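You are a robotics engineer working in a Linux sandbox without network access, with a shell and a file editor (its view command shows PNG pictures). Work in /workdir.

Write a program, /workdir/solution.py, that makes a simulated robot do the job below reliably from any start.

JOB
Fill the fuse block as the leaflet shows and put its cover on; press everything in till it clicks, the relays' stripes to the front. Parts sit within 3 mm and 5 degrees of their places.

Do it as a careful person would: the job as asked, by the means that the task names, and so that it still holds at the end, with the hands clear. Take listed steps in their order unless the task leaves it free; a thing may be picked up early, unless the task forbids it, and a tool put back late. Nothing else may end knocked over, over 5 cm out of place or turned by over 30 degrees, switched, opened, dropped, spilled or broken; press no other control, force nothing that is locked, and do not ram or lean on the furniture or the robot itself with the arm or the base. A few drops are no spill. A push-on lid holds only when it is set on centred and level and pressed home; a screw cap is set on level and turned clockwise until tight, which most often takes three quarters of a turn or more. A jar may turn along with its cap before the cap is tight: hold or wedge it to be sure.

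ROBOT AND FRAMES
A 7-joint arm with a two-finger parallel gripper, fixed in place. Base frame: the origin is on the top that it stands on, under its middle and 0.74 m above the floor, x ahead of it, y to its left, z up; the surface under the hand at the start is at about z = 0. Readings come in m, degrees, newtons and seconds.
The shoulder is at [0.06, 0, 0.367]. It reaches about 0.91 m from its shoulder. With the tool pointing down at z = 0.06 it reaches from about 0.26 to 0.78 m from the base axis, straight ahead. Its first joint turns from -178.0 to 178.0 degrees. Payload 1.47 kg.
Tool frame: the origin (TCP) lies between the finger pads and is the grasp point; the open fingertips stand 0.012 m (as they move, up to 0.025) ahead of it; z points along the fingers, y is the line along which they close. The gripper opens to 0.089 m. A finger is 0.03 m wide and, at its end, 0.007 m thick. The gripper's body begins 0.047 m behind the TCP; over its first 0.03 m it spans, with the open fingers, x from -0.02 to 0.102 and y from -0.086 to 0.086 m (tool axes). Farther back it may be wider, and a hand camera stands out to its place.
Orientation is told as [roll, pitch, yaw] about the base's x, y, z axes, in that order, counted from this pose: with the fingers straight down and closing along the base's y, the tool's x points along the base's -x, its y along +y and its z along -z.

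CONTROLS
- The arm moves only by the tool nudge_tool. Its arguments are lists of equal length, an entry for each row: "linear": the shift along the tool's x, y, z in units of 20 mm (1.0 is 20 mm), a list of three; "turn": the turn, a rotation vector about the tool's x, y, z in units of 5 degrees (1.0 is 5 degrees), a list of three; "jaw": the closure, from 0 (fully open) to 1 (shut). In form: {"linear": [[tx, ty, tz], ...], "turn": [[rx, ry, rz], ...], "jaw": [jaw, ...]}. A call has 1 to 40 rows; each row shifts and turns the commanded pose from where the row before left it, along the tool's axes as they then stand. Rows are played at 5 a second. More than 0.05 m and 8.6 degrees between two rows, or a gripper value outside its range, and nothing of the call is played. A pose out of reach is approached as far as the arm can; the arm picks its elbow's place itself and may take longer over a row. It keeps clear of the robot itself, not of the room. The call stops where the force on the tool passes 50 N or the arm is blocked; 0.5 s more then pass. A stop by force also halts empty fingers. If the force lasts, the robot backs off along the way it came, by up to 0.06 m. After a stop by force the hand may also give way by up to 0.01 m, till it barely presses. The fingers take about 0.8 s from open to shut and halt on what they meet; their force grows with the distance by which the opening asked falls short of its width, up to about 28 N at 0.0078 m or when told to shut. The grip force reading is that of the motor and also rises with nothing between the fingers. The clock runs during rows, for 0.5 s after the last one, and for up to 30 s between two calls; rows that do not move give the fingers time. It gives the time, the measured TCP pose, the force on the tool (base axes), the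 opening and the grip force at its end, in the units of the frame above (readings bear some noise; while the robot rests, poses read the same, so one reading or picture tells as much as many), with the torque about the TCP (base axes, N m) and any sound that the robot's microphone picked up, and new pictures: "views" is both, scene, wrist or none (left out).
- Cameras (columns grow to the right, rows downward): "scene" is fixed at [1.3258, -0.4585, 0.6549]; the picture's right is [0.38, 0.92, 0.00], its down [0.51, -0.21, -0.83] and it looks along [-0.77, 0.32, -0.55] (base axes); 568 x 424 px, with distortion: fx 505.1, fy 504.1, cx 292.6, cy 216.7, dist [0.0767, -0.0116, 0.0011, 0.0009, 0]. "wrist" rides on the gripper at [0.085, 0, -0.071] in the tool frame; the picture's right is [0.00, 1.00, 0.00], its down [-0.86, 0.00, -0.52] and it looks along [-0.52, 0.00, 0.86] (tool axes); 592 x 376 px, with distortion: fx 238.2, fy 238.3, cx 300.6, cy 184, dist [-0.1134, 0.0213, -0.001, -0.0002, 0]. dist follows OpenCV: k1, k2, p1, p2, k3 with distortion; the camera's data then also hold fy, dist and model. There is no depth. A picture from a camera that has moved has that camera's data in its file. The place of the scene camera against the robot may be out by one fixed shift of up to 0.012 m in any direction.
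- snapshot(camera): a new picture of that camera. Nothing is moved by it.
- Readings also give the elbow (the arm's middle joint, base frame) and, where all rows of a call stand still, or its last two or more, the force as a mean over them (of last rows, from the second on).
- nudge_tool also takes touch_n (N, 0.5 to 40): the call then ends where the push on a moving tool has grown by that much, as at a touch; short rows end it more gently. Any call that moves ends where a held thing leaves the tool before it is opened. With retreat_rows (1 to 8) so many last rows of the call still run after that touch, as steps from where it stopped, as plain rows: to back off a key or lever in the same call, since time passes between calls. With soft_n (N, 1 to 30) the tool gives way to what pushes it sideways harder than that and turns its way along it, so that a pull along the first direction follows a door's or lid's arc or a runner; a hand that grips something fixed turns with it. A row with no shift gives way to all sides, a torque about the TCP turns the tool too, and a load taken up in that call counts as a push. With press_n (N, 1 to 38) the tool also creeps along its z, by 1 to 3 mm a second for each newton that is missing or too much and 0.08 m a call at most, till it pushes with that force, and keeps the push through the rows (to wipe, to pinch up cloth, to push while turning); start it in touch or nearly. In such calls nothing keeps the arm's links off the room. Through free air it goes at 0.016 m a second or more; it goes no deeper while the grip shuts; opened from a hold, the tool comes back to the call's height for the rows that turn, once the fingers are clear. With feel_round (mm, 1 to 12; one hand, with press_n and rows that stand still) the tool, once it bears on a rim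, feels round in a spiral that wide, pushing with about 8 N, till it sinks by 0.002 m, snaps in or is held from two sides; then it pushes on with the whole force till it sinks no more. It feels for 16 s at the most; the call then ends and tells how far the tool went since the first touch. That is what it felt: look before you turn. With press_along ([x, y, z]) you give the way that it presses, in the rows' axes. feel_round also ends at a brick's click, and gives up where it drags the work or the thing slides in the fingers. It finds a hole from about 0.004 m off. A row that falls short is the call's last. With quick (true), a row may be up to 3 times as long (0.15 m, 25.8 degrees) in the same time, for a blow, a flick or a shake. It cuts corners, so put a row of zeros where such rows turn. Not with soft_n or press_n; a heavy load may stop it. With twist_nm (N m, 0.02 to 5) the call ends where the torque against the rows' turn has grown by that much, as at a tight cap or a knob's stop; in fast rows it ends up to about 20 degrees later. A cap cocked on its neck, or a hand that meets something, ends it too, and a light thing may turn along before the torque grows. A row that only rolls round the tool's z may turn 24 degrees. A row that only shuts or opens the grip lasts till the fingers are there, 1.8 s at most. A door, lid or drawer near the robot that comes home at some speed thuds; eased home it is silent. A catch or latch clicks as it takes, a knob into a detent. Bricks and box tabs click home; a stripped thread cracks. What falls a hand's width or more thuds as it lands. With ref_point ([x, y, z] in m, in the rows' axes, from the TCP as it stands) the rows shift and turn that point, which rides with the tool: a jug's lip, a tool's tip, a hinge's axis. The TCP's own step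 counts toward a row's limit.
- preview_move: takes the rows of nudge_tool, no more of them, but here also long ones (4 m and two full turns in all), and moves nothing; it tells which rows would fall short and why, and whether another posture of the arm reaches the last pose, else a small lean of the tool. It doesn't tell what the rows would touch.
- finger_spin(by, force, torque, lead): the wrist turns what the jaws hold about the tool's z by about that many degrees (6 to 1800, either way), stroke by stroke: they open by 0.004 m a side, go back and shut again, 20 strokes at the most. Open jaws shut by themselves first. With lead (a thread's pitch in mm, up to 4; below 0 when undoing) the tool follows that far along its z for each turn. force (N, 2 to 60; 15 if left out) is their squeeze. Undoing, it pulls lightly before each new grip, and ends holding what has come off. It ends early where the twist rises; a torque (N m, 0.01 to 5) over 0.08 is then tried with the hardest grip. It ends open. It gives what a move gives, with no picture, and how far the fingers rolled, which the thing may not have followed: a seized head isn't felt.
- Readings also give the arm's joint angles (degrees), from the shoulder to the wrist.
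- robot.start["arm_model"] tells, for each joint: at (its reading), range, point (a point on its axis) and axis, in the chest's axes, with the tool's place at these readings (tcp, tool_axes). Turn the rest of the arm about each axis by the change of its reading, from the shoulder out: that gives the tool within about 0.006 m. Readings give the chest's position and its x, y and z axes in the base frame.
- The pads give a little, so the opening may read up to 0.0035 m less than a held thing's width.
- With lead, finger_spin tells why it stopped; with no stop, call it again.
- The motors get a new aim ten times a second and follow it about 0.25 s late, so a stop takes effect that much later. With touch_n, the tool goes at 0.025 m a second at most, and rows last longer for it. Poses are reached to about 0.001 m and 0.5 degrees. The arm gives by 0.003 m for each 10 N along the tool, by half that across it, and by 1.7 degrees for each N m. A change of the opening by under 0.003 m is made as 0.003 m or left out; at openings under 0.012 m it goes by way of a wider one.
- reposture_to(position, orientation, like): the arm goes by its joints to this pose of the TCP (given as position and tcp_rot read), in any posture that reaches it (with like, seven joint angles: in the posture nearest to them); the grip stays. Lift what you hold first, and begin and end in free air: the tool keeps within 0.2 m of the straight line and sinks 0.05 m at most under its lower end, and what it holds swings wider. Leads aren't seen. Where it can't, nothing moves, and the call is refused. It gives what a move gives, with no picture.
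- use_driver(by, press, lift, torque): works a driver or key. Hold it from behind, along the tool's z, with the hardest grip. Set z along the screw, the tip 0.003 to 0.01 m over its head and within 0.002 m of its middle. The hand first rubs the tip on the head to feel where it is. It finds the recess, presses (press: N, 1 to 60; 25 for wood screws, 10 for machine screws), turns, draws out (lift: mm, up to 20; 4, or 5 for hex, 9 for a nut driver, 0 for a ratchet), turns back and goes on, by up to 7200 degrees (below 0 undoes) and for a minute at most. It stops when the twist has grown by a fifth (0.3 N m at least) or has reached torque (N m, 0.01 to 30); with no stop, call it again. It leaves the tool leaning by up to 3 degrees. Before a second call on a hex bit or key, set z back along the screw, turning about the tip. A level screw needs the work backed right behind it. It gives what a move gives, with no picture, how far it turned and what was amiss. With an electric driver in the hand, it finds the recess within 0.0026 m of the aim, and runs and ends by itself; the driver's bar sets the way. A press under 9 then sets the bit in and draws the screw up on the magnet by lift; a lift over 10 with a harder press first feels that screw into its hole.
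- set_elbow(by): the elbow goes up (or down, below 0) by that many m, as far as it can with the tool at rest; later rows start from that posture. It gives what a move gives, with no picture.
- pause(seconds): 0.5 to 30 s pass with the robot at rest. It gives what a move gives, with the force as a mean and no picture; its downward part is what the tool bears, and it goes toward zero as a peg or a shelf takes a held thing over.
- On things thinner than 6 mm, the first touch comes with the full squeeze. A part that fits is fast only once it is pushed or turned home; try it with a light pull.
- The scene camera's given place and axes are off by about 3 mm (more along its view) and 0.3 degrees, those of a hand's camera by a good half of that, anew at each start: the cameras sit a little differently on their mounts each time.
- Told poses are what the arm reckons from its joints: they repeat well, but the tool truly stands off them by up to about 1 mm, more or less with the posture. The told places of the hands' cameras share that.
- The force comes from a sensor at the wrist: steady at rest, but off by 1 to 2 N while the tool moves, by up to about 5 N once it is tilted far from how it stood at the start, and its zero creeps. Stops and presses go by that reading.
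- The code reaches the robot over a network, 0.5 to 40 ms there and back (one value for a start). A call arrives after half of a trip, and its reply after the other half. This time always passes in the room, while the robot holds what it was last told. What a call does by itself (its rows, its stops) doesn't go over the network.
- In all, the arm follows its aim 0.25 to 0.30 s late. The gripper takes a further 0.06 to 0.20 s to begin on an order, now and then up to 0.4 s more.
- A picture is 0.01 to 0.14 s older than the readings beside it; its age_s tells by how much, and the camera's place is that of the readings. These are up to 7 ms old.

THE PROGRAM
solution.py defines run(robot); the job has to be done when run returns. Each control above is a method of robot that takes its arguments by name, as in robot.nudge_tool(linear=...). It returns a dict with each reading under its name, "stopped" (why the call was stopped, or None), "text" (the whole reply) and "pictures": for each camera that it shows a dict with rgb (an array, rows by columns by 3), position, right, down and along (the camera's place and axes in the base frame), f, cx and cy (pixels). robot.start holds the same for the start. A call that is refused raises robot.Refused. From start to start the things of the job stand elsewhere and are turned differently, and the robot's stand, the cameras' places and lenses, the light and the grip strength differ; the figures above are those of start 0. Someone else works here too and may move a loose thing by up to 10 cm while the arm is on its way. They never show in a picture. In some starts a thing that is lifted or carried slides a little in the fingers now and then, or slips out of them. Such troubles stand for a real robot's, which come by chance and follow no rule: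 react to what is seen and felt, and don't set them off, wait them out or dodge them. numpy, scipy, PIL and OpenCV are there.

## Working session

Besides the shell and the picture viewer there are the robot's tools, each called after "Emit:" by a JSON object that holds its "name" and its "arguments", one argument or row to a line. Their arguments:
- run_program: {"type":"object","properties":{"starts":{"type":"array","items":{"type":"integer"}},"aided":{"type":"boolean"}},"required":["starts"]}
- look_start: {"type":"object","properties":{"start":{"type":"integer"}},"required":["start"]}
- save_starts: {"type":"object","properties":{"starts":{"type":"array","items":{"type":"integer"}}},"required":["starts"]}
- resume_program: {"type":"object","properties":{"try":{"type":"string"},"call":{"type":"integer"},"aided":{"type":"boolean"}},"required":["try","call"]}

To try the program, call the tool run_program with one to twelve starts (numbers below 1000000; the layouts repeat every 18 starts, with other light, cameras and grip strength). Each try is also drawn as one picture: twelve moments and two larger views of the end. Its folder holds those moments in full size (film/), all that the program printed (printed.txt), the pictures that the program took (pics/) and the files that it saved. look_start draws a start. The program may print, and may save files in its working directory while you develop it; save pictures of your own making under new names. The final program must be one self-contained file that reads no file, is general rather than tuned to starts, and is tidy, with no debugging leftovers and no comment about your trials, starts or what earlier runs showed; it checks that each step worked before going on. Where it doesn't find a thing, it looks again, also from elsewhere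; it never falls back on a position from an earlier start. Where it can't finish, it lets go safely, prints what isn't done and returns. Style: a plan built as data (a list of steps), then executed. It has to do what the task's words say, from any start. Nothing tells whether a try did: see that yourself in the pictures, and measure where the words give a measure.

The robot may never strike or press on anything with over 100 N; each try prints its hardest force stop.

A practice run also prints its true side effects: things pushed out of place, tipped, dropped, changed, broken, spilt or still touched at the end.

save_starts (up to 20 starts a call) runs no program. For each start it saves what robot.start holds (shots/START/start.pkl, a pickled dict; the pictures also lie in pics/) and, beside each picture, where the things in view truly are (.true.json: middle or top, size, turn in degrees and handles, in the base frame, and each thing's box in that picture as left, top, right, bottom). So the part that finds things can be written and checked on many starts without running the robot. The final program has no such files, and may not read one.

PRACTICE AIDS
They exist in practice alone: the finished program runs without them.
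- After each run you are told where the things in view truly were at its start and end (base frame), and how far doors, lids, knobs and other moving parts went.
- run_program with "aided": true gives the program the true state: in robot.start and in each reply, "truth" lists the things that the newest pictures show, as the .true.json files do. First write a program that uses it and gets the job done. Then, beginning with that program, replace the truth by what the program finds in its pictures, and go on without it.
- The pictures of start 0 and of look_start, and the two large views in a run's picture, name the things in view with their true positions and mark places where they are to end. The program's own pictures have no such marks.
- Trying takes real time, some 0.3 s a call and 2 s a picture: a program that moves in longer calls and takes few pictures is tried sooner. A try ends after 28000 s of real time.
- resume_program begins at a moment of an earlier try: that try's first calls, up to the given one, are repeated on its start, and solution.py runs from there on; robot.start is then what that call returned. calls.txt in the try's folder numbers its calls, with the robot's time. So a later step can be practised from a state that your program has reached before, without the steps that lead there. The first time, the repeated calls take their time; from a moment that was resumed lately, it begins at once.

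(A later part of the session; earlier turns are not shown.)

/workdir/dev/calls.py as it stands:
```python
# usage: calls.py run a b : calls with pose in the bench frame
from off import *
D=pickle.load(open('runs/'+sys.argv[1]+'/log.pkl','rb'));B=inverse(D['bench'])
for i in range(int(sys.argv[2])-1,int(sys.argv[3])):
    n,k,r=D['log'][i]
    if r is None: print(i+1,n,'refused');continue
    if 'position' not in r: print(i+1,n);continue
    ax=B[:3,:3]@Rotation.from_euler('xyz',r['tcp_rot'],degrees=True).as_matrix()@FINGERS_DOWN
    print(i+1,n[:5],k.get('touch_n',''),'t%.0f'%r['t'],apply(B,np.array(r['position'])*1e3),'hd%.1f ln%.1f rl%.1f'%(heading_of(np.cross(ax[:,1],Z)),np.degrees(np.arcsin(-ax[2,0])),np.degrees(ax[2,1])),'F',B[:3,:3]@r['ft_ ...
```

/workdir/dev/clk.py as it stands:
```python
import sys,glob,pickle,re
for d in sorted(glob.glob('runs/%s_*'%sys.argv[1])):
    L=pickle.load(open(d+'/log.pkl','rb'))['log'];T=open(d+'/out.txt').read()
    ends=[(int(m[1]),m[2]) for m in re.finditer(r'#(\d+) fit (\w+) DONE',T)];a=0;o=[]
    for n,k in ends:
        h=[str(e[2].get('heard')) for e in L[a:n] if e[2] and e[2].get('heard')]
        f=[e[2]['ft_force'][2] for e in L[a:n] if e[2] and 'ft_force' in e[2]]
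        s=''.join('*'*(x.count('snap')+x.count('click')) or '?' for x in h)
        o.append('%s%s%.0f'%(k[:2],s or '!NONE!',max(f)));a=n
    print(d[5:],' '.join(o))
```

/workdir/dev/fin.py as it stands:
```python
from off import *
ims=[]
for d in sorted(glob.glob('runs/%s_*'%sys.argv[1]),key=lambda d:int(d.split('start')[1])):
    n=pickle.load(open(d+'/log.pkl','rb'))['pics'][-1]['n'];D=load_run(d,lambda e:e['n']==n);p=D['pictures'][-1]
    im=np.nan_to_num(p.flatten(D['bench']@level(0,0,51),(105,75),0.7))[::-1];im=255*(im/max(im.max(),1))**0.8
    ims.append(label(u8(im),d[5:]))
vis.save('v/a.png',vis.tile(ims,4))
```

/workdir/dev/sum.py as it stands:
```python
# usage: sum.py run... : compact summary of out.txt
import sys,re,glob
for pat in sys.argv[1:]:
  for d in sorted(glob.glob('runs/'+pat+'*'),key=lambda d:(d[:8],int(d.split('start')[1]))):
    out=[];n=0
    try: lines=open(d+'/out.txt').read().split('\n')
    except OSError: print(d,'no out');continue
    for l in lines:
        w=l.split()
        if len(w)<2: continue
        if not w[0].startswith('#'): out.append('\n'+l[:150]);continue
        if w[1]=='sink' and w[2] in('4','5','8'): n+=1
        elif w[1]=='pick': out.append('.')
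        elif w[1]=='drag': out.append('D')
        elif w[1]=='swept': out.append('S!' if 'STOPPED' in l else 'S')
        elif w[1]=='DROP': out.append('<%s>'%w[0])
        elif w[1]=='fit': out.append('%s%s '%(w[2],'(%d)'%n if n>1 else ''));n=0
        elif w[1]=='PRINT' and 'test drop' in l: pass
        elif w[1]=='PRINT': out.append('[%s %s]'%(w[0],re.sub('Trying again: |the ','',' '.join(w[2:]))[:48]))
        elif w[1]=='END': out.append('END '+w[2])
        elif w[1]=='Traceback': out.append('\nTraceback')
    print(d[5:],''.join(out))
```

View /workdir/v/a.png

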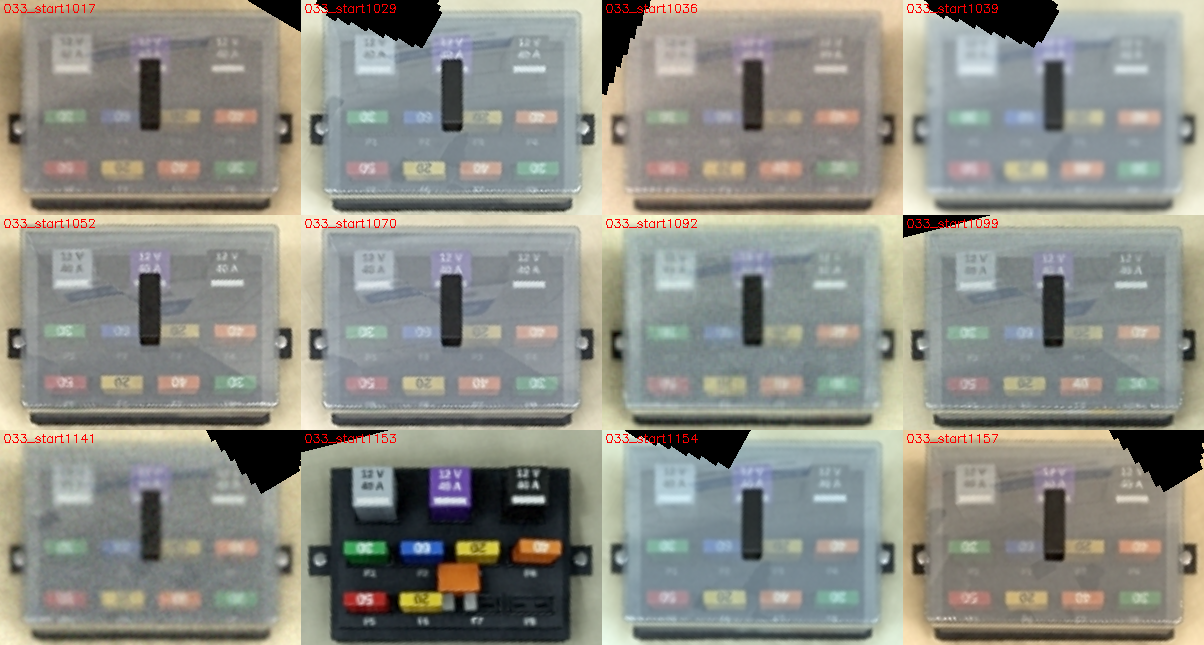

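Emit:
{"name": "run_program", "arguments": {
  "starts": [53,1153,1104,1146,1015,1109,1014,1108,1137,1005,1087,1111]
}}

```text
start 53: the program ran to its end; ended at 992 s after 585 calls; force stops 1, the hardest at 50 N; side effects: none; picture: runs/034_start53/film.png
truly, at the start (base frame, m): blade fuse middle [0.05, 0.439, 0.004], turned 109.0 degrees; blade fuse middle [0.393, 0.447, 0.004], turned -72.0 degrees; blade fuse middle [0.322, 0.382, 0.004], turned -134.0 degrees; blade fuse middle [0.245, 0.63, 0.004], turned -35.0 degrees; blade fuse middle [0.254, 0.544, 0.004], turned -104.0 degrees; blade fuse middle [0.371, 0.306, 0.004], turned -160.0 degrees; blade fuse middle [0.165, 0.589, 0.004], turned 172.0 degrees; blade fuse middle [0.42, 0.529, 0.004], turned 172.0 degrees; plug-in relay middle [0.218, 0.075, 0.025], turned -90.0 degrees; plug-in relay middle [0.342, 0.075, 0.025], turned -90.0 degrees; plug-in relay middle [0.28, 0.075, 0.025], turned -90.0 degrees; fuse cover middle [0.34, -0.136, 0.03], turned -172.0 degrees; leaflet middle [0.526, 0.269, 0.133], turned -90.0 degrees
truly, at the end (base frame, m): blade fuse middle [0.244, 0.31, 0.033], turned 90.0 degrees; blade fuse middle [0.244, 0.27, 0.033], turned 90.0 degrees; blade fuse middle [0.208, 0.27, 0.033], turned -90.0 degrees; blade fuse middle [0.208, 0.23, 0.033], turned -90.0 degrees; blade fuse middle [0.208, 0.31, 0.032], turned 90.0 degrees; blade fuse middle [0.244, 0.23, 0.033], turned -90.0 degrees; blade fuse middle [0.244, 0.19, 0.032], turned -90.0 degrees; blade fuse middle [0.208, 0.19, 0.032], turned -90.0 degrees; plug-in relay middle [0.286, 0.304, 0.035], turned -90.0 degrees; plug-in relay middle [0.286, 0.25, 0.035], turned -90.0 degrees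; plug-in relay middle [0.286, 0.196, 0.036], turned -90.0 degrees; fuse cover middle [0.25, 0.25, 0.05], turned -90.0 degrees; leaflet middle [0.526, 0.269, 0.133], turned -90.0 degrees

start 1153: the program ran to its end; ended at 1057 s after 618 calls; force stops 0; side effects: none; picture: runs/034_start1153/film.png
truly, at the start (base frame, m): blade fuse middle [0.442, 0.31, 0.004], turned -86.0 degrees; blade fuse middle [0.378, -0.049, 0.004], turned 89.0 degrees; blade fuse middle [0.338, 0.203, 0.004], turned 107.0 degrees; blade fuse middle [0.58, 0.078, 0.004], turned -17.0 degrees; blade fuse middle [0.684, 0.071, 0.004], turned 176.0 degrees; blade fuse middle [0.34, 0.114, 0.004], turned -47.0 degrees; blade fuse middle [0.583, 0.354, 0.004], turned -121.0 degrees; blade fuse middle [0.519, 0.31, 0.004], turned 145.0 degrees; plug-in relay middle [0.213, 0.122, 0.014], turned 37.0 degrees; plug-in relay middle [0.366, -0.118, 0.025], turned -135.0 degrees; plug-in relay middle [0.322, -0.074, 0.025], turned -135.0 degrees; fuse cover middle [0.161, -0.169, 0.03], turned 110.0 degrees; leaflet middle [0.542, -0.217, 0.133], turned -143.0 degrees
truly, at the end (base frame, m): blade fuse middle [0.463, 0.118, 0.032], turned 45.0 degrees; blade fuse middle [0.434, 0.089, 0.033], turned 45.0 degrees; blade fuse middle [0.406, 0.061, 0.032], turned 45.0 degrees; blade fuse middle [0.378, 0.033, 0.033], turned 45.0 degrees; blade fuse middle [0.437, 0.143, 0.033], turned 45.0 degrees; blade fuse middle [0.409, 0.115, 0.032], turned 45.0 degrees; blade fuse middle [0.381, 0.087, 0.033], turned -135.0 degrees; blade fuse middle [0.352, 0.058, 0.033], turned -135.0 degrees; plug-in relay middle [0.488, 0.084, 0.035], turned -135.0 degrees; plug-in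 relay middle [0.45, 0.045, 0.035], turned -135.0 degrees; plug-in relay middle [0.412, 0.007, 0.035], turned -135.0 degrees; fuse cover middle [0.424, 0.071, 0.05], turned -135.0 degrees

start 1104: the program ran to its end; ended at 1119 s after 643 calls; force stops 1, the hardest at 50 N; side effects: none; picture: runs/034_start1104/film.png
truly, at the start (base frame, m): blade fuse middle [0.542, -0.139, 0.004], turned 149.0 degrees; blade fuse middle [0.718, -0.23, 0.004], turned -11.0 degrees; blade fuse middle [0.386, -0.403, 0.004], turned -101.0 degrees; blade fuse middle [0.656, -0.359, 0.004], turned 43.0 degrees; blade fuse middle [0.476, -0.177, 0.004], turned -113.0 degrees; blade fuse middle [0.46, -0.282, 0.006], turned 156.0 degrees; blade fuse middle [0.329, -0.389, 0.004], turned 87.0 degrees; blade fuse middle [0.476, -0.343, 0.004], turned 67.0 degrees; plug-in relay middle [0.192, -0.101, 0.014], turned -90.0 degrees; plug-in relay middle [0.207, -0.389, 0.014], turned 70.0 degrees; plug-in relay middle [0.175, -0.28, 0.025], turned -180.0 degrees; fuse cover middle [-0.012, -0.261, 0.03], turned 47.0 degrees; leaflet middle [0.318, -0.546, 0.133], turned 178.0 degrees; insulating tape middle [-0.2, -0.54, 0.01], turned 165.0 degrees
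truly, at the end (base frame, m): blade fuse middle [0.29, -0.208, 0.033], turned 180.0 degrees; blade fuse middle [0.37, -0.244, 0.033], turned 0.0 degrees; blade fuse middle [0.37, -0.208, 0.033], turned 0.0 degrees; blade fuse middle [0.33, -0.208, 0.033], turned 180.0 degrees; blade fuse middle [0.41, -0.208, 0.033], turned 0.0 degrees; blade fuse middle [0.33, -0.244, 0.033], turned 0.0 degrees; blade fuse middle [0.29, -0.244, 0.033], turned 0.0 degrees; blade fuse middle [0.41, -0.244, 0.033], turned 0.0 degrees; plug-in relay middle [0.404, -0.286, 0.035], turned 180.0 degrees; plug-in relay middle [0.35, -0.286, 0.036], turned -180.0 degrees; plug-in relay middle [0.296, -0.286, 0.035], turned -180.0 degrees; fuse cover middle [0.35, -0.25, 0.05], turned 180.0 degrees

start 1146: the program ran to its end; ended at 990 s after 618 calls; force stops 1, the hardest at 50 N; side effects: none; picture: runs/034_start1146/film.png
truly, at the start (base frame, m): blade fuse middle [0.412, -0.101, 0.004], turned -14.0 degrees; blade fuse middle [0.385, -0.479, 0.004], turned -6.0 degrees; blade fuse middle [0.107, -0.383, 0.004], turned -149.0 degrees; blade fuse middle [0.364, -0.414, 0.004], turned -138.0 degrees; blade fuse middle [0.228, -0.326, 0.007], turned -1.0 degrees; blade fuse middle [0.356, -0.541, 0.004], turned -169.0 degrees; blade fuse middle [0.405, -0.341, 0.004], turned 62.0 degrees; blade fuse middle [0.037, -0.255, 0.004], turned -27.0 degrees; plug-in relay middle [0.094, -0.574, 0.014], turned -57.0 degrees; plug-in relay middle [0.342, -0.625, 0.025], turned -90.0 degrees; plug-in relay middle [0.28, -0.625, 0.025], turned -90.0 degrees; fuse cover middle [0.149, -0.776, 0.03], turned -175.0 degrees; leaflet middle [0.544, -0.485, 0.133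], turned -89.0 degrees
truly, at the end (base frame, m): blade fuse middle [0.208, -0.51, 0.032], turned 90.0 degrees; blade fuse middle [0.244, -0.43, 0.032], turned 90.0 degrees; blade fuse middle [0.208, -0.43, 0.032], turned 90.0 degrees; blade fuse middle [0.244, -0.51, 0.033], turned 90.0 degrees; blade fuse middle [0.208, -0.39, 0.033], turned 90.0 degrees; blade fuse middle [0.244, -0.47, 0.033], turned 90.0 degrees; blade fuse middle [0.208, -0.47, 0.032], turned 90.0 degrees; blade fuse middle [0.244, -0.39, 0.032], turned 90.0 degrees; plug-in relay middle [0.286, -0.396, 0.035], turned -90.0 degrees; plug-in relay middle [0.286, -0.45, 0.035], turned -90.0 degrees; plug-in relay middle [0.286, -0.504, 0.035], turned -90.0 degrees; fuse cover middle [0.25, -0.45, 0.05], turned 90.0 degrees

start 1015: the program ran to its end; ended at 864 s after 525 calls; force stops 0; side effects: none; picture: runs/034_start1015/film.png
truly, at the start (base frame, m): blade fuse middle [0.499, 0.017, 0.004], turned -114.0 degrees; blade fuse middle [0.325, -0.127, 0.004], turned 89.0 degrees; blade fuse middle [0.336, -0.34, 0.004], turned 71.0 degrees; blade fuse middle [0.461, -0.221, 0.004], turned -179.0 degrees; blade fuse middle [0.239, -0.296, 0.004], turned -27.0 degrees; blade fuse middle [0.536, -0.243, 0.004], turned -77.0 degrees; blade fuse middle [0.36, -0.244, 0.004], turned 85.0 degrees; blade fuse middle [0.155, -0.141, 0.004], turned -16.0 degrees; plug-in relay middle [0.625, -0.132, 0.025], turned 0.0 degrees; plug-in relay middle [0.625, -0.008, 0.025], turned 0.0 degrees; plug-in relay middle [0.625, -0.07, 0.025], turned 0.0 degrees; fuse cover middle [0.788, -0.232, 0.03], turned 103.0 degrees
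truly, at the end (base frame, m): blade fuse middle [0.39, -0.106, 0.033], turned -180.0 degrees; blade fuse middle [0.43, -0.106, 0.033], turned 0.0 degrees; blade fuse middle [0.43, -0.142, 0.033], turned -180.0 degrees; blade fuse middle [0.51, -0.106, 0.032], turned 180.0 degrees; blade fuse middle [0.39, -0.142, 0.033], turned 180.0 degrees; blade fuse middle [0.47, -0.106, 0.033], turned 180.0 degrees; blade fuse middle [0.47, -0.142, 0.032], turned 180.0 degrees; blade fuse middle [0.51, -0.142, 0.033], turned -180.0 degrees; plug-in relay middle [0.396, -0.064, 0.036], turned 0.0 degrees; plug-in relay middle [0.45, -0.064, 0.035], turned 0.0 degrees; plug-in relay middle [0.504, -0.064, 0.035], turned 0.0 degrees; fuse cover middle [0.45, -0.1, 0.05], turned 180.0 degrees; leaflet middle [0.412, 0.186, 0.133], turned 4.0 degrees

start 1109: the program ran to its end; ended at 1070 s after 624 calls; force stops 1, the hardest at 50 N; side effects: none; picture: runs/034_start1109/film.png
truly, at the start (base frame, m): blade fuse middle [0.282, 0.669, 0.004], turned 96.0 degrees; blade fuse middle [0.486, 0.594, 0.004], turned -52.0 degrees; blade fuse middle [0.128, 0.641, 0.004], turned -109.0 degrees; blade fuse middle [0.347, 0.356, 0.004], turned 140.0 degrees; blade fuse middle [0.167, 0.462, 0.004], turned 78.0 degrees; blade fuse middle [0.111, 0.348, 0.004], turned 4.0 degrees; blade fuse middle [0.131, 0.577, 0.004], turned -30.0 degrees; blade fuse middle [0.366, 0.418, 0.004], turned 72.0 degrees; plug-in relay middle [0.218, 0.175, 0.025], turned -90.0 degrees; plug-in relay middle [0.244, 0.096, 0.014], turned 87.0 degrees; plug-in relay middle [0.28, 0.175, 0.025], turned -90.0 degrees; fuse cover middle [0.239, -0.072, 0.03], turned 74.0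 degrees; leaflet middle [0.54, 0.33, 0.133], turned -95.0 degrees
truly, at the end (base frame, m): blade fuse middle [0.208, 0.29, 0.033], turned 90.0 degrees; blade fuse middle [0.244, 0.37, 0.033], turned 90.0 degrees; blade fuse middle [0.208, 0.37, 0.033], turned 90.0 degrees; blade fuse middle [0.244, 0.29, 0.032], turned 90.0 degrees; blade fuse middle [0.208, 0.41, 0.032], turned 90.0 degrees; blade fuse middle [0.244, 0.33, 0.032], turned 90.0 degrees; blade fuse middle [0.208, 0.33, 0.032], turned 90.0 degrees; blade fuse middle [0.244, 0.41, 0.032], turned 90.0 degrees; plug-in relay middle [0.286, 0.404, 0.035], turned -90.0 degrees; plug-in relay middle [0.286, 0.35, 0.036], turned -90.0 degrees; plug-in relay middle [0.286, 0.296, 0.035], turned -90.0 degrees; fuse cover middle [0.25, 0.35, 0.05], turned 90.0 degrees

start 1014: the program ran to its end; ended at 1083 s after 643 calls; force stops 1, the hardest at 50 N; side effects: none; picture: runs/034_start1014/film.png
truly, at the start (base frame, m): blade fuse middle [0.542, -0.139, 0.004], turned 149.0 degrees; blade fuse middle [0.718, -0.23, 0.004], turned -11.0 degrees; blade fuse middle [0.386, -0.403, 0.004], turned -101.0 degrees; blade fuse middle [0.656, -0.359, 0.004], turned 43.0 degrees; blade fuse middle [0.476, -0.177, 0.004], turned -113.0 degrees; blade fuse middle [0.46, -0.282, 0.006], turned 156.0 degrees; blade fuse middle [0.328, -0.389, 0.004], turned 87.0 degrees; blade fuse middle [0.476, -0.343, 0.004], turned 67.0 degrees; plug-in relay middle [0.192, -0.101, 0.014], turned -90.0 degrees; plug-in relay middle [0.207, -0.389, 0.014], turned 70.0 degrees; plug-in relay middle [0.175, -0.28, 0.025], turned 180.0 degrees; fuse cover middle [-0.012, -0.261, 0.03], turned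 47.0 degrees; leaflet middle [0.318, -0.546, 0.133], turned 178.0 degrees
truly, at the end (base frame, m): blade fuse middle [0.29, -0.208, 0.033], turned 180.0 degrees; blade fuse middle [0.37, -0.244, 0.032], turned 0.0 degrees; blade fuse middle [0.37, -0.208, 0.032], turned 0.0 degrees; blade fuse middle [0.33, -0.208, 0.033], turned 180.0 degrees; blade fuse middle [0.41, -0.208, 0.033], turned 0.0 degrees; blade fuse middle [0.33, -0.244, 0.033], turned 0.0 degrees; blade fuse middle [0.29, -0.244, 0.033], turned 0.0 degrees; blade fuse middle [0.41, -0.244, 0.033], turned 0.0 degrees; plug-in relay middle [0.404, -0.286, 0.035], turned 180.0 degrees; plug-in relay middle [0.35, -0.286, 0.035], turned 180.0 degrees; plug-in relay middle [0.296, -0.286, 0.035], turned 180.0 degrees; fuse cover middle [0.35, -0.25, 0.05], turned -180.0 degrees

start 1108: the program ran to its end; ended at 1072 s after 657 calls; force stops 1, the hardest at 50 N; side effects: none; picture: runs/034_start1108/film.png
truly, at the start (base frame, m): blade fuse middle [0.447, -0.071, 0.004], turned -77.0 degrees; blade fuse middle [0.402, 0.335, 0.004], turned 72.0 degrees; blade fuse middle [0.399, 0.193, 0.004], turned 50.0 degrees; blade fuse middle [0.682, 0.266, 0.004], turned 98.0 degrees; blade fuse middle [0.49, 0.004, 0.004], turned 149.0 degrees; blade fuse middle [0.609, 0.042, 0.004], turned -54.0 degrees; blade fuse middle [0.481, 0.333, 0.004], turned -150.0 degrees; blade fuse middle [0.277, 0.068, 0.004], turned -110.0 degrees; plug-in relay middle [0.278, -0.03, 0.025], turned -135.0 degrees; plug-in relay middle [0.41, -0.147, 0.014], turned 24.0 degrees; plug-in relay middle [0.322, -0.074, 0.025], turned -135.0 degrees; fuse cover middle [0.206, -0.239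, 0.03], turned 142.0 degrees; leaflet middle [0.678, -0.091, 0.133], turned -138.0 degrees; insulating tape middle [0.241, -0.523, 0.01], turned -150.0 degrees
truly, at the end (base frame, m): blade fuse middle [0.463, 0.118, 0.032], turned 45.0 degrees; blade fuse middle [0.434, 0.089, 0.033], turned 45.0 degrees; blade fuse middle [0.406, 0.061, 0.033], turned 45.0 degrees; blade fuse middle [0.381, 0.087, 0.032], turned 45.0 degrees; blade fuse middle [0.437, 0.143, 0.032], turned -135.0 degrees; blade fuse middle [0.409, 0.115, 0.033], turned 45.0 degrees; blade fuse middle [0.378, 0.033, 0.033], turned 45.0 degrees; blade fuse middle [0.353, 0.058, 0.032], turned -135.0 degrees; plug-in relay middle [0.488, 0.083, 0.036], turned -135.0 degrees; plug-in relay middle [0.45, 0.045, 0.036], turned -135.0 degrees; plug-in relay middle [0.412, 0.007, 0.035], turned -135.0 degrees; fuse cover middle [0.424, 0.071, 0.05], turned -135.0 degrees

start 1137: the program ran to its end; ended at 1028 s after 623 calls; force stops 2, the hardest at 50 N; side effects: none; picture: runs/034_start1137/film.png
truly, at the start (base frame, m): blade fuse middle [0.328, 0.096, 0.004], turned -105.0 degrees; blade fuse middle [0.166, -0.006, 0.004], turned -147.0 degrees; blade fuse middle [0.258, 0.14, 0.004], turned 12.0 degrees; blade fuse middle [0.297, -0.156, 0.004], turned -112.0 degrees; blade fuse middle [0.562, -0.178, 0.004], turned -90.0 degrees; blade fuse middle [0.423, 0.058, 0.004], turned -113.0 degrees; blade fuse middle [0.438, -0.179, 0.004], turned 7.0 degrees; blade fuse middle [0.522, 0.072, 0.004], turned -154.0 degrees; plug-in relay middle [0.675, -0.082, 0.025], turned 0.0 degrees; plug-in relay middle [0.589, 0.06, 0.014], turned -165.0 degrees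; plug-in relay middle [0.675, -0.02, 0.025], turned 0.0 degrees; fuse cover middle [0.847, -0.048, 0.03], turned 108.0 degrees
truly, at the end (base frame, m): blade fuse middle [0.56, -0.092, 0.033], turned 180.0 degrees; blade fuse middle [0.48, -0.056, 0.032], turned 180.0 degrees; blade fuse middle [0.48, -0.092, 0.032], turned 180.0 degrees; blade fuse middle [0.52, -0.092, 0.032], turned 180.0 degrees; blade fuse middle [0.44, -0.092, 0.033], turned -180.0 degrees; blade fuse middle [0.52, -0.056, 0.032], turned 180.0 degrees; blade fuse middle [0.56, -0.056, 0.033], turned 180.0 degrees; blade fuse middle [0.44, -0.056, 0.032], turned 180.0 degrees; plug-in relay middle [0.446, -0.014, 0.036], turned 0.0 degrees; plug-in relay middle [0.5, -0.014, 0.035], turned 0.0 degrees; plug-in relay middle [0.554, -0.014, 0.035], turned 0.0 degrees; fuse cover middle [0.5, -0.05, 0.05], turned -180.0 degrees; leaflet middle [0.523, 0.245, 0.133], turned -4.0 degrees

start 1005: the program ran to its end; ended at 1059 s after 632 calls; force stops 1, the hardest at 50 N; side effects: none; picture: runs/034_start1005/film.png
truly, at the start (base frame, m): blade fuse middle [0.328, -0.266, 0.004], turned -35.0 degrees; blade fuse middle [0.25, -0.253, 0.004], turned -136.0 degrees; blade fuse middle [-0.071, -0.265, 0.004], turned -108.0 degrees; blade fuse middle [0.056, -0.375, 0.004], turned 104.0 degrees; blade fuse middle [0.269, -0.202, 0.004], turned 145.0 degrees; blade fuse middle [0.153, -0.324, 0.005], turned -76.0 degrees; blade fuse middle [0.219, -0.104, 0.004], turned -51.0 degrees; blade fuse middle [0.05, -0.464, 0.004], turned -71.0 degrees; plug-in relay middle [0.205, -0.54, 0.014], turned 146.0 degrees; plug-in relay middle [0.436, -0.447, 0.025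], turned -45.0 degrees; plug-in relay middle [0.393, -0.491, 0.025], turned -45.0 degrees; fuse cover middle [0.489, -0.651, 0.03], turned -69.0 degrees; leaflet middle [0.515, -0.25, 0.133], turned -47.0 degrees
truly, at the end (base frame, m): blade fuse middle [0.201, -0.351, 0.033], turned 135.0 degrees; blade fuse middle [0.23, -0.379, 0.032], turned 135.0 degrees; blade fuse middle [0.204, -0.405, 0.033], turned 135.0 degrees; blade fuse middle [0.286, -0.436, 0.032], turned 135.0 degrees; blade fuse middle [0.176, -0.376, 0.032], turned 135.0 degrees; blade fuse middle [0.258, -0.408, 0.033], turned 135.0 degrees; blade fuse middle [0.232, -0.433, 0.033], turned 135.0 degrees; blade fuse middle [0.261, -0.461, 0.033], turned 135.0 degrees; plug-in relay middle [0.235, -0.325, 0.035], turned -45.0 degrees; plug-in relay middle [0.273, -0.363, 0.035], turned -45.0 degrees; plug-in relay middle [0.311, -0.402, 0.035], turned -45.0 degrees; fuse cover middle [0.248, -0.389, 0.05], turned -45.0 degrees

start 1087: the program ran to its end; ended at 981 s after 578 calls; force stops 0; side effects: none; picture: runs/034_start1087/film.png
truly, at the start (base frame, m): blade fuse middle [0.499, 0.017, 0.004], turned -114.0 degrees; blade fuse middle [0.325, -0.127, 0.004], turned 89.0 degrees; blade fuse middle [0.336, -0.34, 0.004], turned 71.0 degrees; blade fuse middle [0.461, -0.221, 0.004], turned -179.0 degrees; blade fuse middle [0.239, -0.296, 0.004], turned -27.0 degrees; blade fuse middle [0.536, -0.243, 0.004], turned -77.0 degrees; blade fuse middle [0.36, -0.244, 0.004], turned 85.0 degrees; blade fuse middle [0.155, -0.141, 0.004], turned -16.0 degrees; plug-in relay middle [0.625, -0.132, 0.025], turned 0.0 degrees; plug-in relay middle [0.625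, -0.008, 0.025], turned 0.0 degrees; plug-in relay middle [0.625, -0.07, 0.025], turned 0.0 degrees; fuse cover middle [0.788, -0.232, 0.03], turned 103.0 degrees; leaflet middle [0.412, 0.186, 0.133], turned 4.0 degrees
truly, at the end (base frame, m): blade fuse middle [0.39, -0.106, 0.033], turned 180.0 degrees; blade fuse middle [0.43, -0.106, 0.033], turned 0.0 degrees; blade fuse middle [0.43, -0.142, 0.032], turned 180.0 degrees; blade fuse middle [0.51, -0.106, 0.032], turned 180.0 degrees; blade fuse middle [0.39, -0.142, 0.032], turned 180.0 degrees; blade fuse middle [0.47, -0.106, 0.032], turned -180.0 degrees; blade fuse middle [0.47, -0.142, 0.032], turned 180.0 degrees; blade fuse middle [0.51, -0.142, 0.033], turned 180.0 degrees; plug-in relay middle [0.396, -0.064, 0.035], turned 0.0 degrees; plug-in relay middle [0.45, -0.064, 0.036], turned 0.0 degrees; plug-in relay middle [0.504, -0.064, 0.035], turned 0.0 degrees; fuse cover middle [0.45, -0.1, 0.05], turned 180.0 degrees; leaflet middle [0.412, 0.186, 0.133], turned 4.0 degrees

start 1111: the program ran to its end; ended at 1023 s after 617 calls; force stops 1, the hardest at 50 N; side effects: none; picture: runs/034_start1111/film.png
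truly, at the start (base frame, m): blade fuse middle [0.499, -0.221, 0.004], turned -140.0 degrees; blade fuse middle [0.458, -0.312, 0.004], turned 102.0 degrees; blade fuse middle [0.533, 0.032, 0.004], turned 148.0 degrees; blade fuse middle [0.382, -0.293, 0.004], turned -179.0 degrees; blade fuse middle [0.222, -0.07, 0.004], turned -10.0 degrees; blade fuse middle [0.576, -0.263, 0.004], turned -141.0 degrees; blade fuse middle [0.657, 0.046, 0.004], turned -170.0 degrees; blade fuse middle [0.355, 0.138, 0.004], turned 145.0 degrees; plug-in relay middle [0.664, -0.213, 0.014], turned -31.0 degrees; plug-in relay middle [0.792, 0.037, 0.014], turned 96.0 degrees; plug-in relay middle [0.725, -0.07, 0.025], turned 0.0 degrees; fuse cover middle [0.904, -0.079, 0.03], turned -178.0 degrees; leaflet middle [0.658, 0.2, 0.133], turned -1.0 degrees
truly, at the end (base frame, m): blade fuse middle [0.49, -0.106, 0.033], turned 180.0 degrees; blade fuse middle [0.53, -0.106, 0.032], turned 180.0 degrees; blade fuse middle [0.571, -0.106, 0.032], turned 180.0 degrees; blade fuse middle [0.57, -0.142, 0.033], turned -180.0 degrees; blade fuse middle [0.49, -0.142, 0.033], turned 180.0 degrees; blade fuse middle [0.53, -0.142, 0.032], turned 180.0 degrees; blade fuse middle [0.61, -0.106, 0.032], turned -180.0 degrees; blade fuse middle [0.61, -0.142, 0.032], turned -180.0 degrees; plug-in relay middle [0.496, -0.064, 0.035], turned 0.0 degrees; plug-in relay middle [0.55, -0.064, 0.035], turned 0.0 degrees; plug-in relay middle [0.604, -0.064, 0.035], turned 0.0 degrees; fuse cover middle [0.55, -0.1, 0.05], turned -180.0 degrees
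```

```bash
cd /workdir; cp core.py good_034.py; python dev/sum.py 034; python dev/clk.py 034; python dev/fin.py 034
```

```text
034_start53 .R1 .R2 .R3 .F1 ..F2 ..F3(2) ...F4(2) .F5 [#378 hand met something on its way down.]D..F6 ..F7 ..F8 .block END 991.5
034_start1005 ..R1 .R2 .R3 ..F1 ..F2 DDDD..F3 ..F4 ..F5 .F6 ..F7 .F8 .block END 1059.2
034_start1014 ...R1 ...R2 .R3 ..F1 ..F2 [#314 yellow fuse was not gripped.]..F3 .F4 ..F5 .F6 ..F7 .F8(2) .block END 1083.0
034_start1015 .R1 .R2 .R3 ..F1(3) ..F2 .F3(2) ..F4 .F5 .F6 .F7 D.F8 .block END 864.0
034_start1087 .R1 .R2 .R3 [#127 green fuse is no longer where it was.]..F1 ..[#214 blue fuse slipped out of fingers.]S..F2 .F3 ..F4 .F5 .F6 .F7 D.F8 .block END 980.9
034_start1104 ...R1 [#98 purple relay is no longer where it was.]...R2 .R3 ..F1 ..F2 [#321 yellow fuse was not gripped.]..F3 .F4 ..F5 .F6 ..F7 .F8 .block END 1119.4
034_start1108 .R1 [#68 purple relay slipped out of fingers.]...R2 .R3 .[#203 arm was stopped: arm was blocked (arm near robot].F1(8) .F2 ..F3 .F4 .[#424 arm was stopped: held thing left tool; commanded].F5(4) .F6 ..F7 ..F8 .block END 1072.3
034_start1109 .R1 ...R2 .R3 [#165 green fuse is no longer where it was.]..F1 D..F2 ..F3 ..F4 ..F5 ..F6 .F7 ..F8 .block END 1070.4
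034_start1111 ..R1 ...R2 .R3 ..F1 .F2 ..F3 ..F4 .F5 ..F6 .F7 ..F8 D.block END 1022.6
034_start1137 .R1 ...R2 .R3 .[#184 green fuse is no longer where it was.].F1 D..F2(3) .F3 .F4 .F5 .F6 ..F7 ..F8 .block END 1028.1
034_start1146 ..R1 .R2 .R3 .F1 ..F2 ..F3 ..F4 D..F5 .F6 [#466 orange fuse is no longer where it was.]..F7 .F8 .block END 989.8
034_start1153 ...R1 .R2(2) .R3 .F1 D..F2 [#271 yellow fuse is no longer where it was.].F3 ..F4(3) .F5(4) ..F6 .F7 ..F8(3) D.block END 1057.0
034_start1005 R1*27 R2*18 R3*28 F1*27 F2*23 F3*20 F4*23 F5*26 F6*21 F7*26 F8*27 bl*29
034_start1014 R1*29 R2*27 R3*31 F1*19 F2*30 F3*24 F4*25 F5*29 F6*28 F7*29 F8*23 bl*23
034_start1015 R1*17 R2*27 R3*24 F1*25 F2*32 F3*24 F4*29 F5*20 F6*18 F7*27 F8*23 bl*23
034_start1087 R1*21 R2*16 R3*26 F1*20 F2*22 F3*24 F4*32 F5*29 F6*29 F7*30 F8*21 bl*30
034_start1104 R1*30 R2*16 R3*23 F1*25 F2*29 F3*19 F4*20 F5*22 F6*19 F7*25 F8*22 bl*31
034_start1108 R1*16 R2*16 R3*27 F1*32 F2*21 F3*19 F4*22 F5*26 F6*22 F7*29 F8*22 bl*24
034_start1109 R1*29 R2*16 R3*23 F1*29 F2*21 F3*29 F4*26 F5*27 F6*29 F7*30 F8*22 bl*19
034_start1111 R1*23 R2*29 R3*30 F1*20 F2*27 F3*20 F4*25 F5*20 F6*30 F7*25 F8*28 bl*18
034_start1137 R1*13 R2*29 R3*30 F1*26 F2*30 F3*32 F4*29 F5*29 F6*31 F7*32 F8*28 bl*25
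034_start1146 R1*23 R2*21 R3*25 F1*26 F2*27 F3*17 F4*22 F5*27 F6*25 F7*29 F8*25 bl*25
034_start1153 R1*28 R2*23 R3*14 F1*28 F2*28 F3*30 F4*20 F5*29 F6*32 F7*22 F8*20 bl*25
034_start53 R1*29 R2*25 R3*20 F1*23 F2*28 F3*29 F4*29 F5*23 F6*21 F7*27 F8*17 bl*20
```

View /workdir/v/a.png

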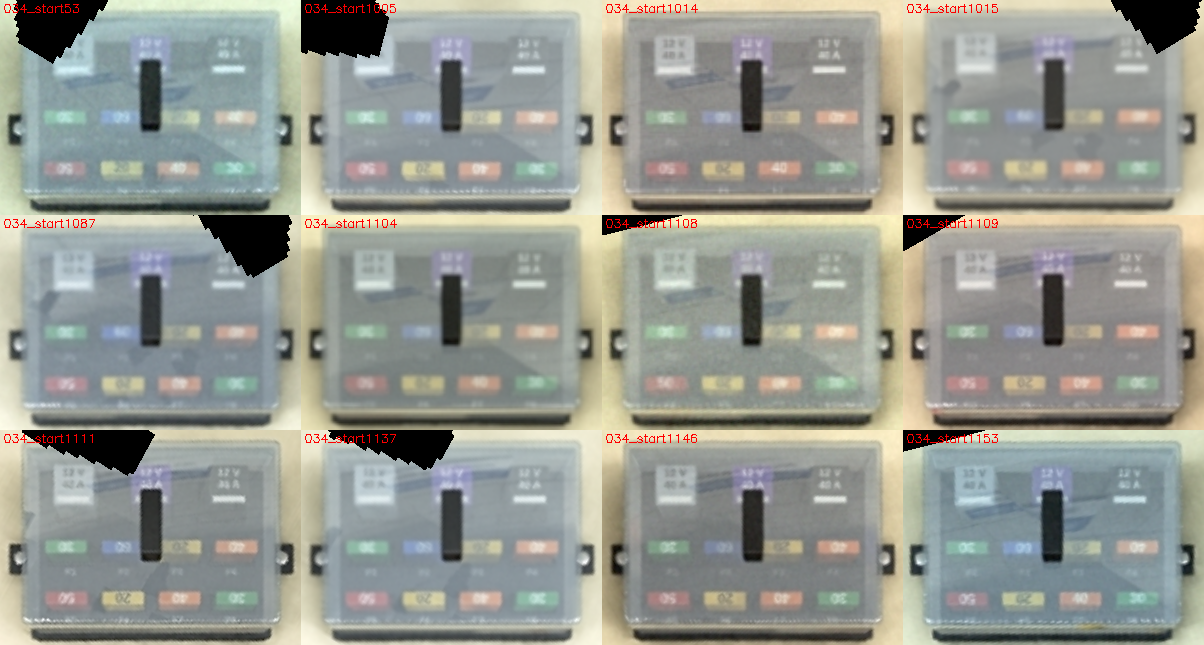

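```bash
cd /workdir && python dev/calls.py 034_start1108 190 225 | cut -c1-260; grep -n "blocked" runs/*/out.txt | cut -c1-260 | tail -20
```

```text
190 repos  t320 [ 20.4  62.3 136.9] hd-30.4 ln-44.5 rl-24.9 F [ 0.1  0.7 -0.2] w36.3  
191 repos  t321 [114.6 151.  128.1] hd-48.5 ln-49.8 rl-11.9 F [ 0.3  0.7 -0.6] w36.3  
192 repos  t322 [162.  243.5 227.4] hd-46.0 ln-53.4 rl26.0 F [ 0.1  0.5 -0.6] w36.3  
193 repos  t325 [103.  105.7 104.5] hd-31.8 ln-54.8 rl0.2 F [ 0.1  0.4 -0.2] w36.3  
194 nudge 6 t330 [102.4 104.3  28.4] hd-31.8 ln-54.8 rl0.2 F [ 0.4  0.6 -0.4] w36.3  
195 snapshot
196 nudge  t332 [102.5 104.6  28.2] hd-31.8 ln-55.0 rl-0.3 F [-0.3  0.4 -0.6] w29.1  
197 nudge  t334 [102.2 104.6 105.4] hd-31.8 ln-55.0 rl-0.3 F [ 0.3  0.4 -0.8] w29.1  
198 reposture_to refused
199 repos  t336 [ 47.6  40.5 120.3] hd11.3 ln-31.5 rl21.0 F [ 0.1  0.6 -0.6] w29.1  
200 reposture_to refused
201 repos  t337 [ 27.4  11.5 135.8] hd35.2 ln-16.3 rl27.0 F [ 0.3  0.6 -0.5] w29.1  
202 reposture_to refused
203 repos  t338 [ 26.9  10.9 136.2] hd36.7 ln-15.5 rl27.4 F [ 0.1  0.4 -0.3] w29.1 the arm was blocked (arm near  
204 nudge  t339 [ 26.9  10.7 153.7] hd36.7 ln-15.5 rl27.4 F [ 0.1  0.4 -0.7] w29.1  
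205 reposture_to refused
206 reposture_to refused
207 repos  t341 [ 37.6 148.  191.2] hd42.7 ln1.8 rl27.4 F [ 0.3  0.4 -0.7] w29.1  
208 repos  t342 [ 49.8 240.  282.2] hd43.5 ln10.9 rl25.5 F [ 0.   0.6 -0.8] w29.1  
209 repos  t345 [ 58.4 250.7 519.5] hd44.7 ln6.3 rl23.3 F [-0.1  0.9 -0.6] w29.1  
210 repos  t347 [ -90.5 -289.4  105.9] hd134.7 ln-55.1 rl-0.0 F [-0.1  0.4 -0.5] w29.1  
211 nudge  t349 [ -91.  -288.6  106.3] hd134.7 ln-55.1 rl-0.0 F [ 0.1  0.2 -0.5] w29.1  
212 nudge 5 t353 [ -90.4 -289.2   43.3] hd134.6 ln-55.1 rl0.0 F [ 0.4  0.4 -0.3] w29.1  
213 nudge 2.5 t356 [ -90.8 -289.4   28.5] hd134.6 ln-55.1 rl0.0 F [-0.1  0.3  0. ] w29.1 stopped in row 12: the force o 
214 nudge  t357 [ -90.8 -289.4   28.5] hd134.6 ln-55.1 rl0.0 F [-0.1  0.4 -0.4] w39.3  
215 nudge  t359 [ -90.8 -289.1  106.4] hd134.7 ln-55.1 rl-0.0 F [ 0.4  0.6 -0.6] w39.3  
216 repos  t360 [-115.3 -264.3  164.5] hd134.9 ln-22.9 rl-0.1 F [-0.4  0.4  0. ] w39.3  
217 nudge  t362 [-115.3 -264.7  164.4] hd135.0 ln-22.9 rl-0.1 F [-0.1  0.3 -0.4] w88.5  
218 snapshot
219 repos  t365 [ 12.7  48.4 192.7] hd75.1 ln-22.9 rl0.1 F [ 0.4 -0.  -0.6] w88.5  
220 snapshot
221 repos  t368 [-114.7 -263.6   98.8] hd134.8 ln-23.2 rl0.1 F [ 0.   0.7 -0.5] w88.5  
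222 snapshot
223 nudge  t370 [-114.6 -265.4   98.3] hd134.8 ln-23.2 rl0.1 F [ 0.   0.6 -0.5] w42.0  
224 repos  t372 [ -90.8 -288.9  234. ] hd134.3 ln-54.6 rl0.2 F [ 0.1  0.5 -0.4] w42.0  
225 repos  t373 [ -90.8 -288.9  103.5] hd134.4 ln-55.2 rl-0.1 F [-0.2  0.5 -0.5] w42.0  
runs/034_start1108/out.txt:53:#203 swing off 7.607357236868758 the arm was blocked (arm near the robot's body); the commanded pose is now the measured one [-52.2   6.7  49.7 173.2 -17.8 -27.2 -81.4] [-57.9, 14.3, 49.1, 172.4, -18.0, -30.0, -80.8]
runs/034_start1108/out.txt:54:#203 PRINT Trying again: the arm was stopped: the arm was blocked (arm near the robot's body); the commanded pose is now the measured one.
```

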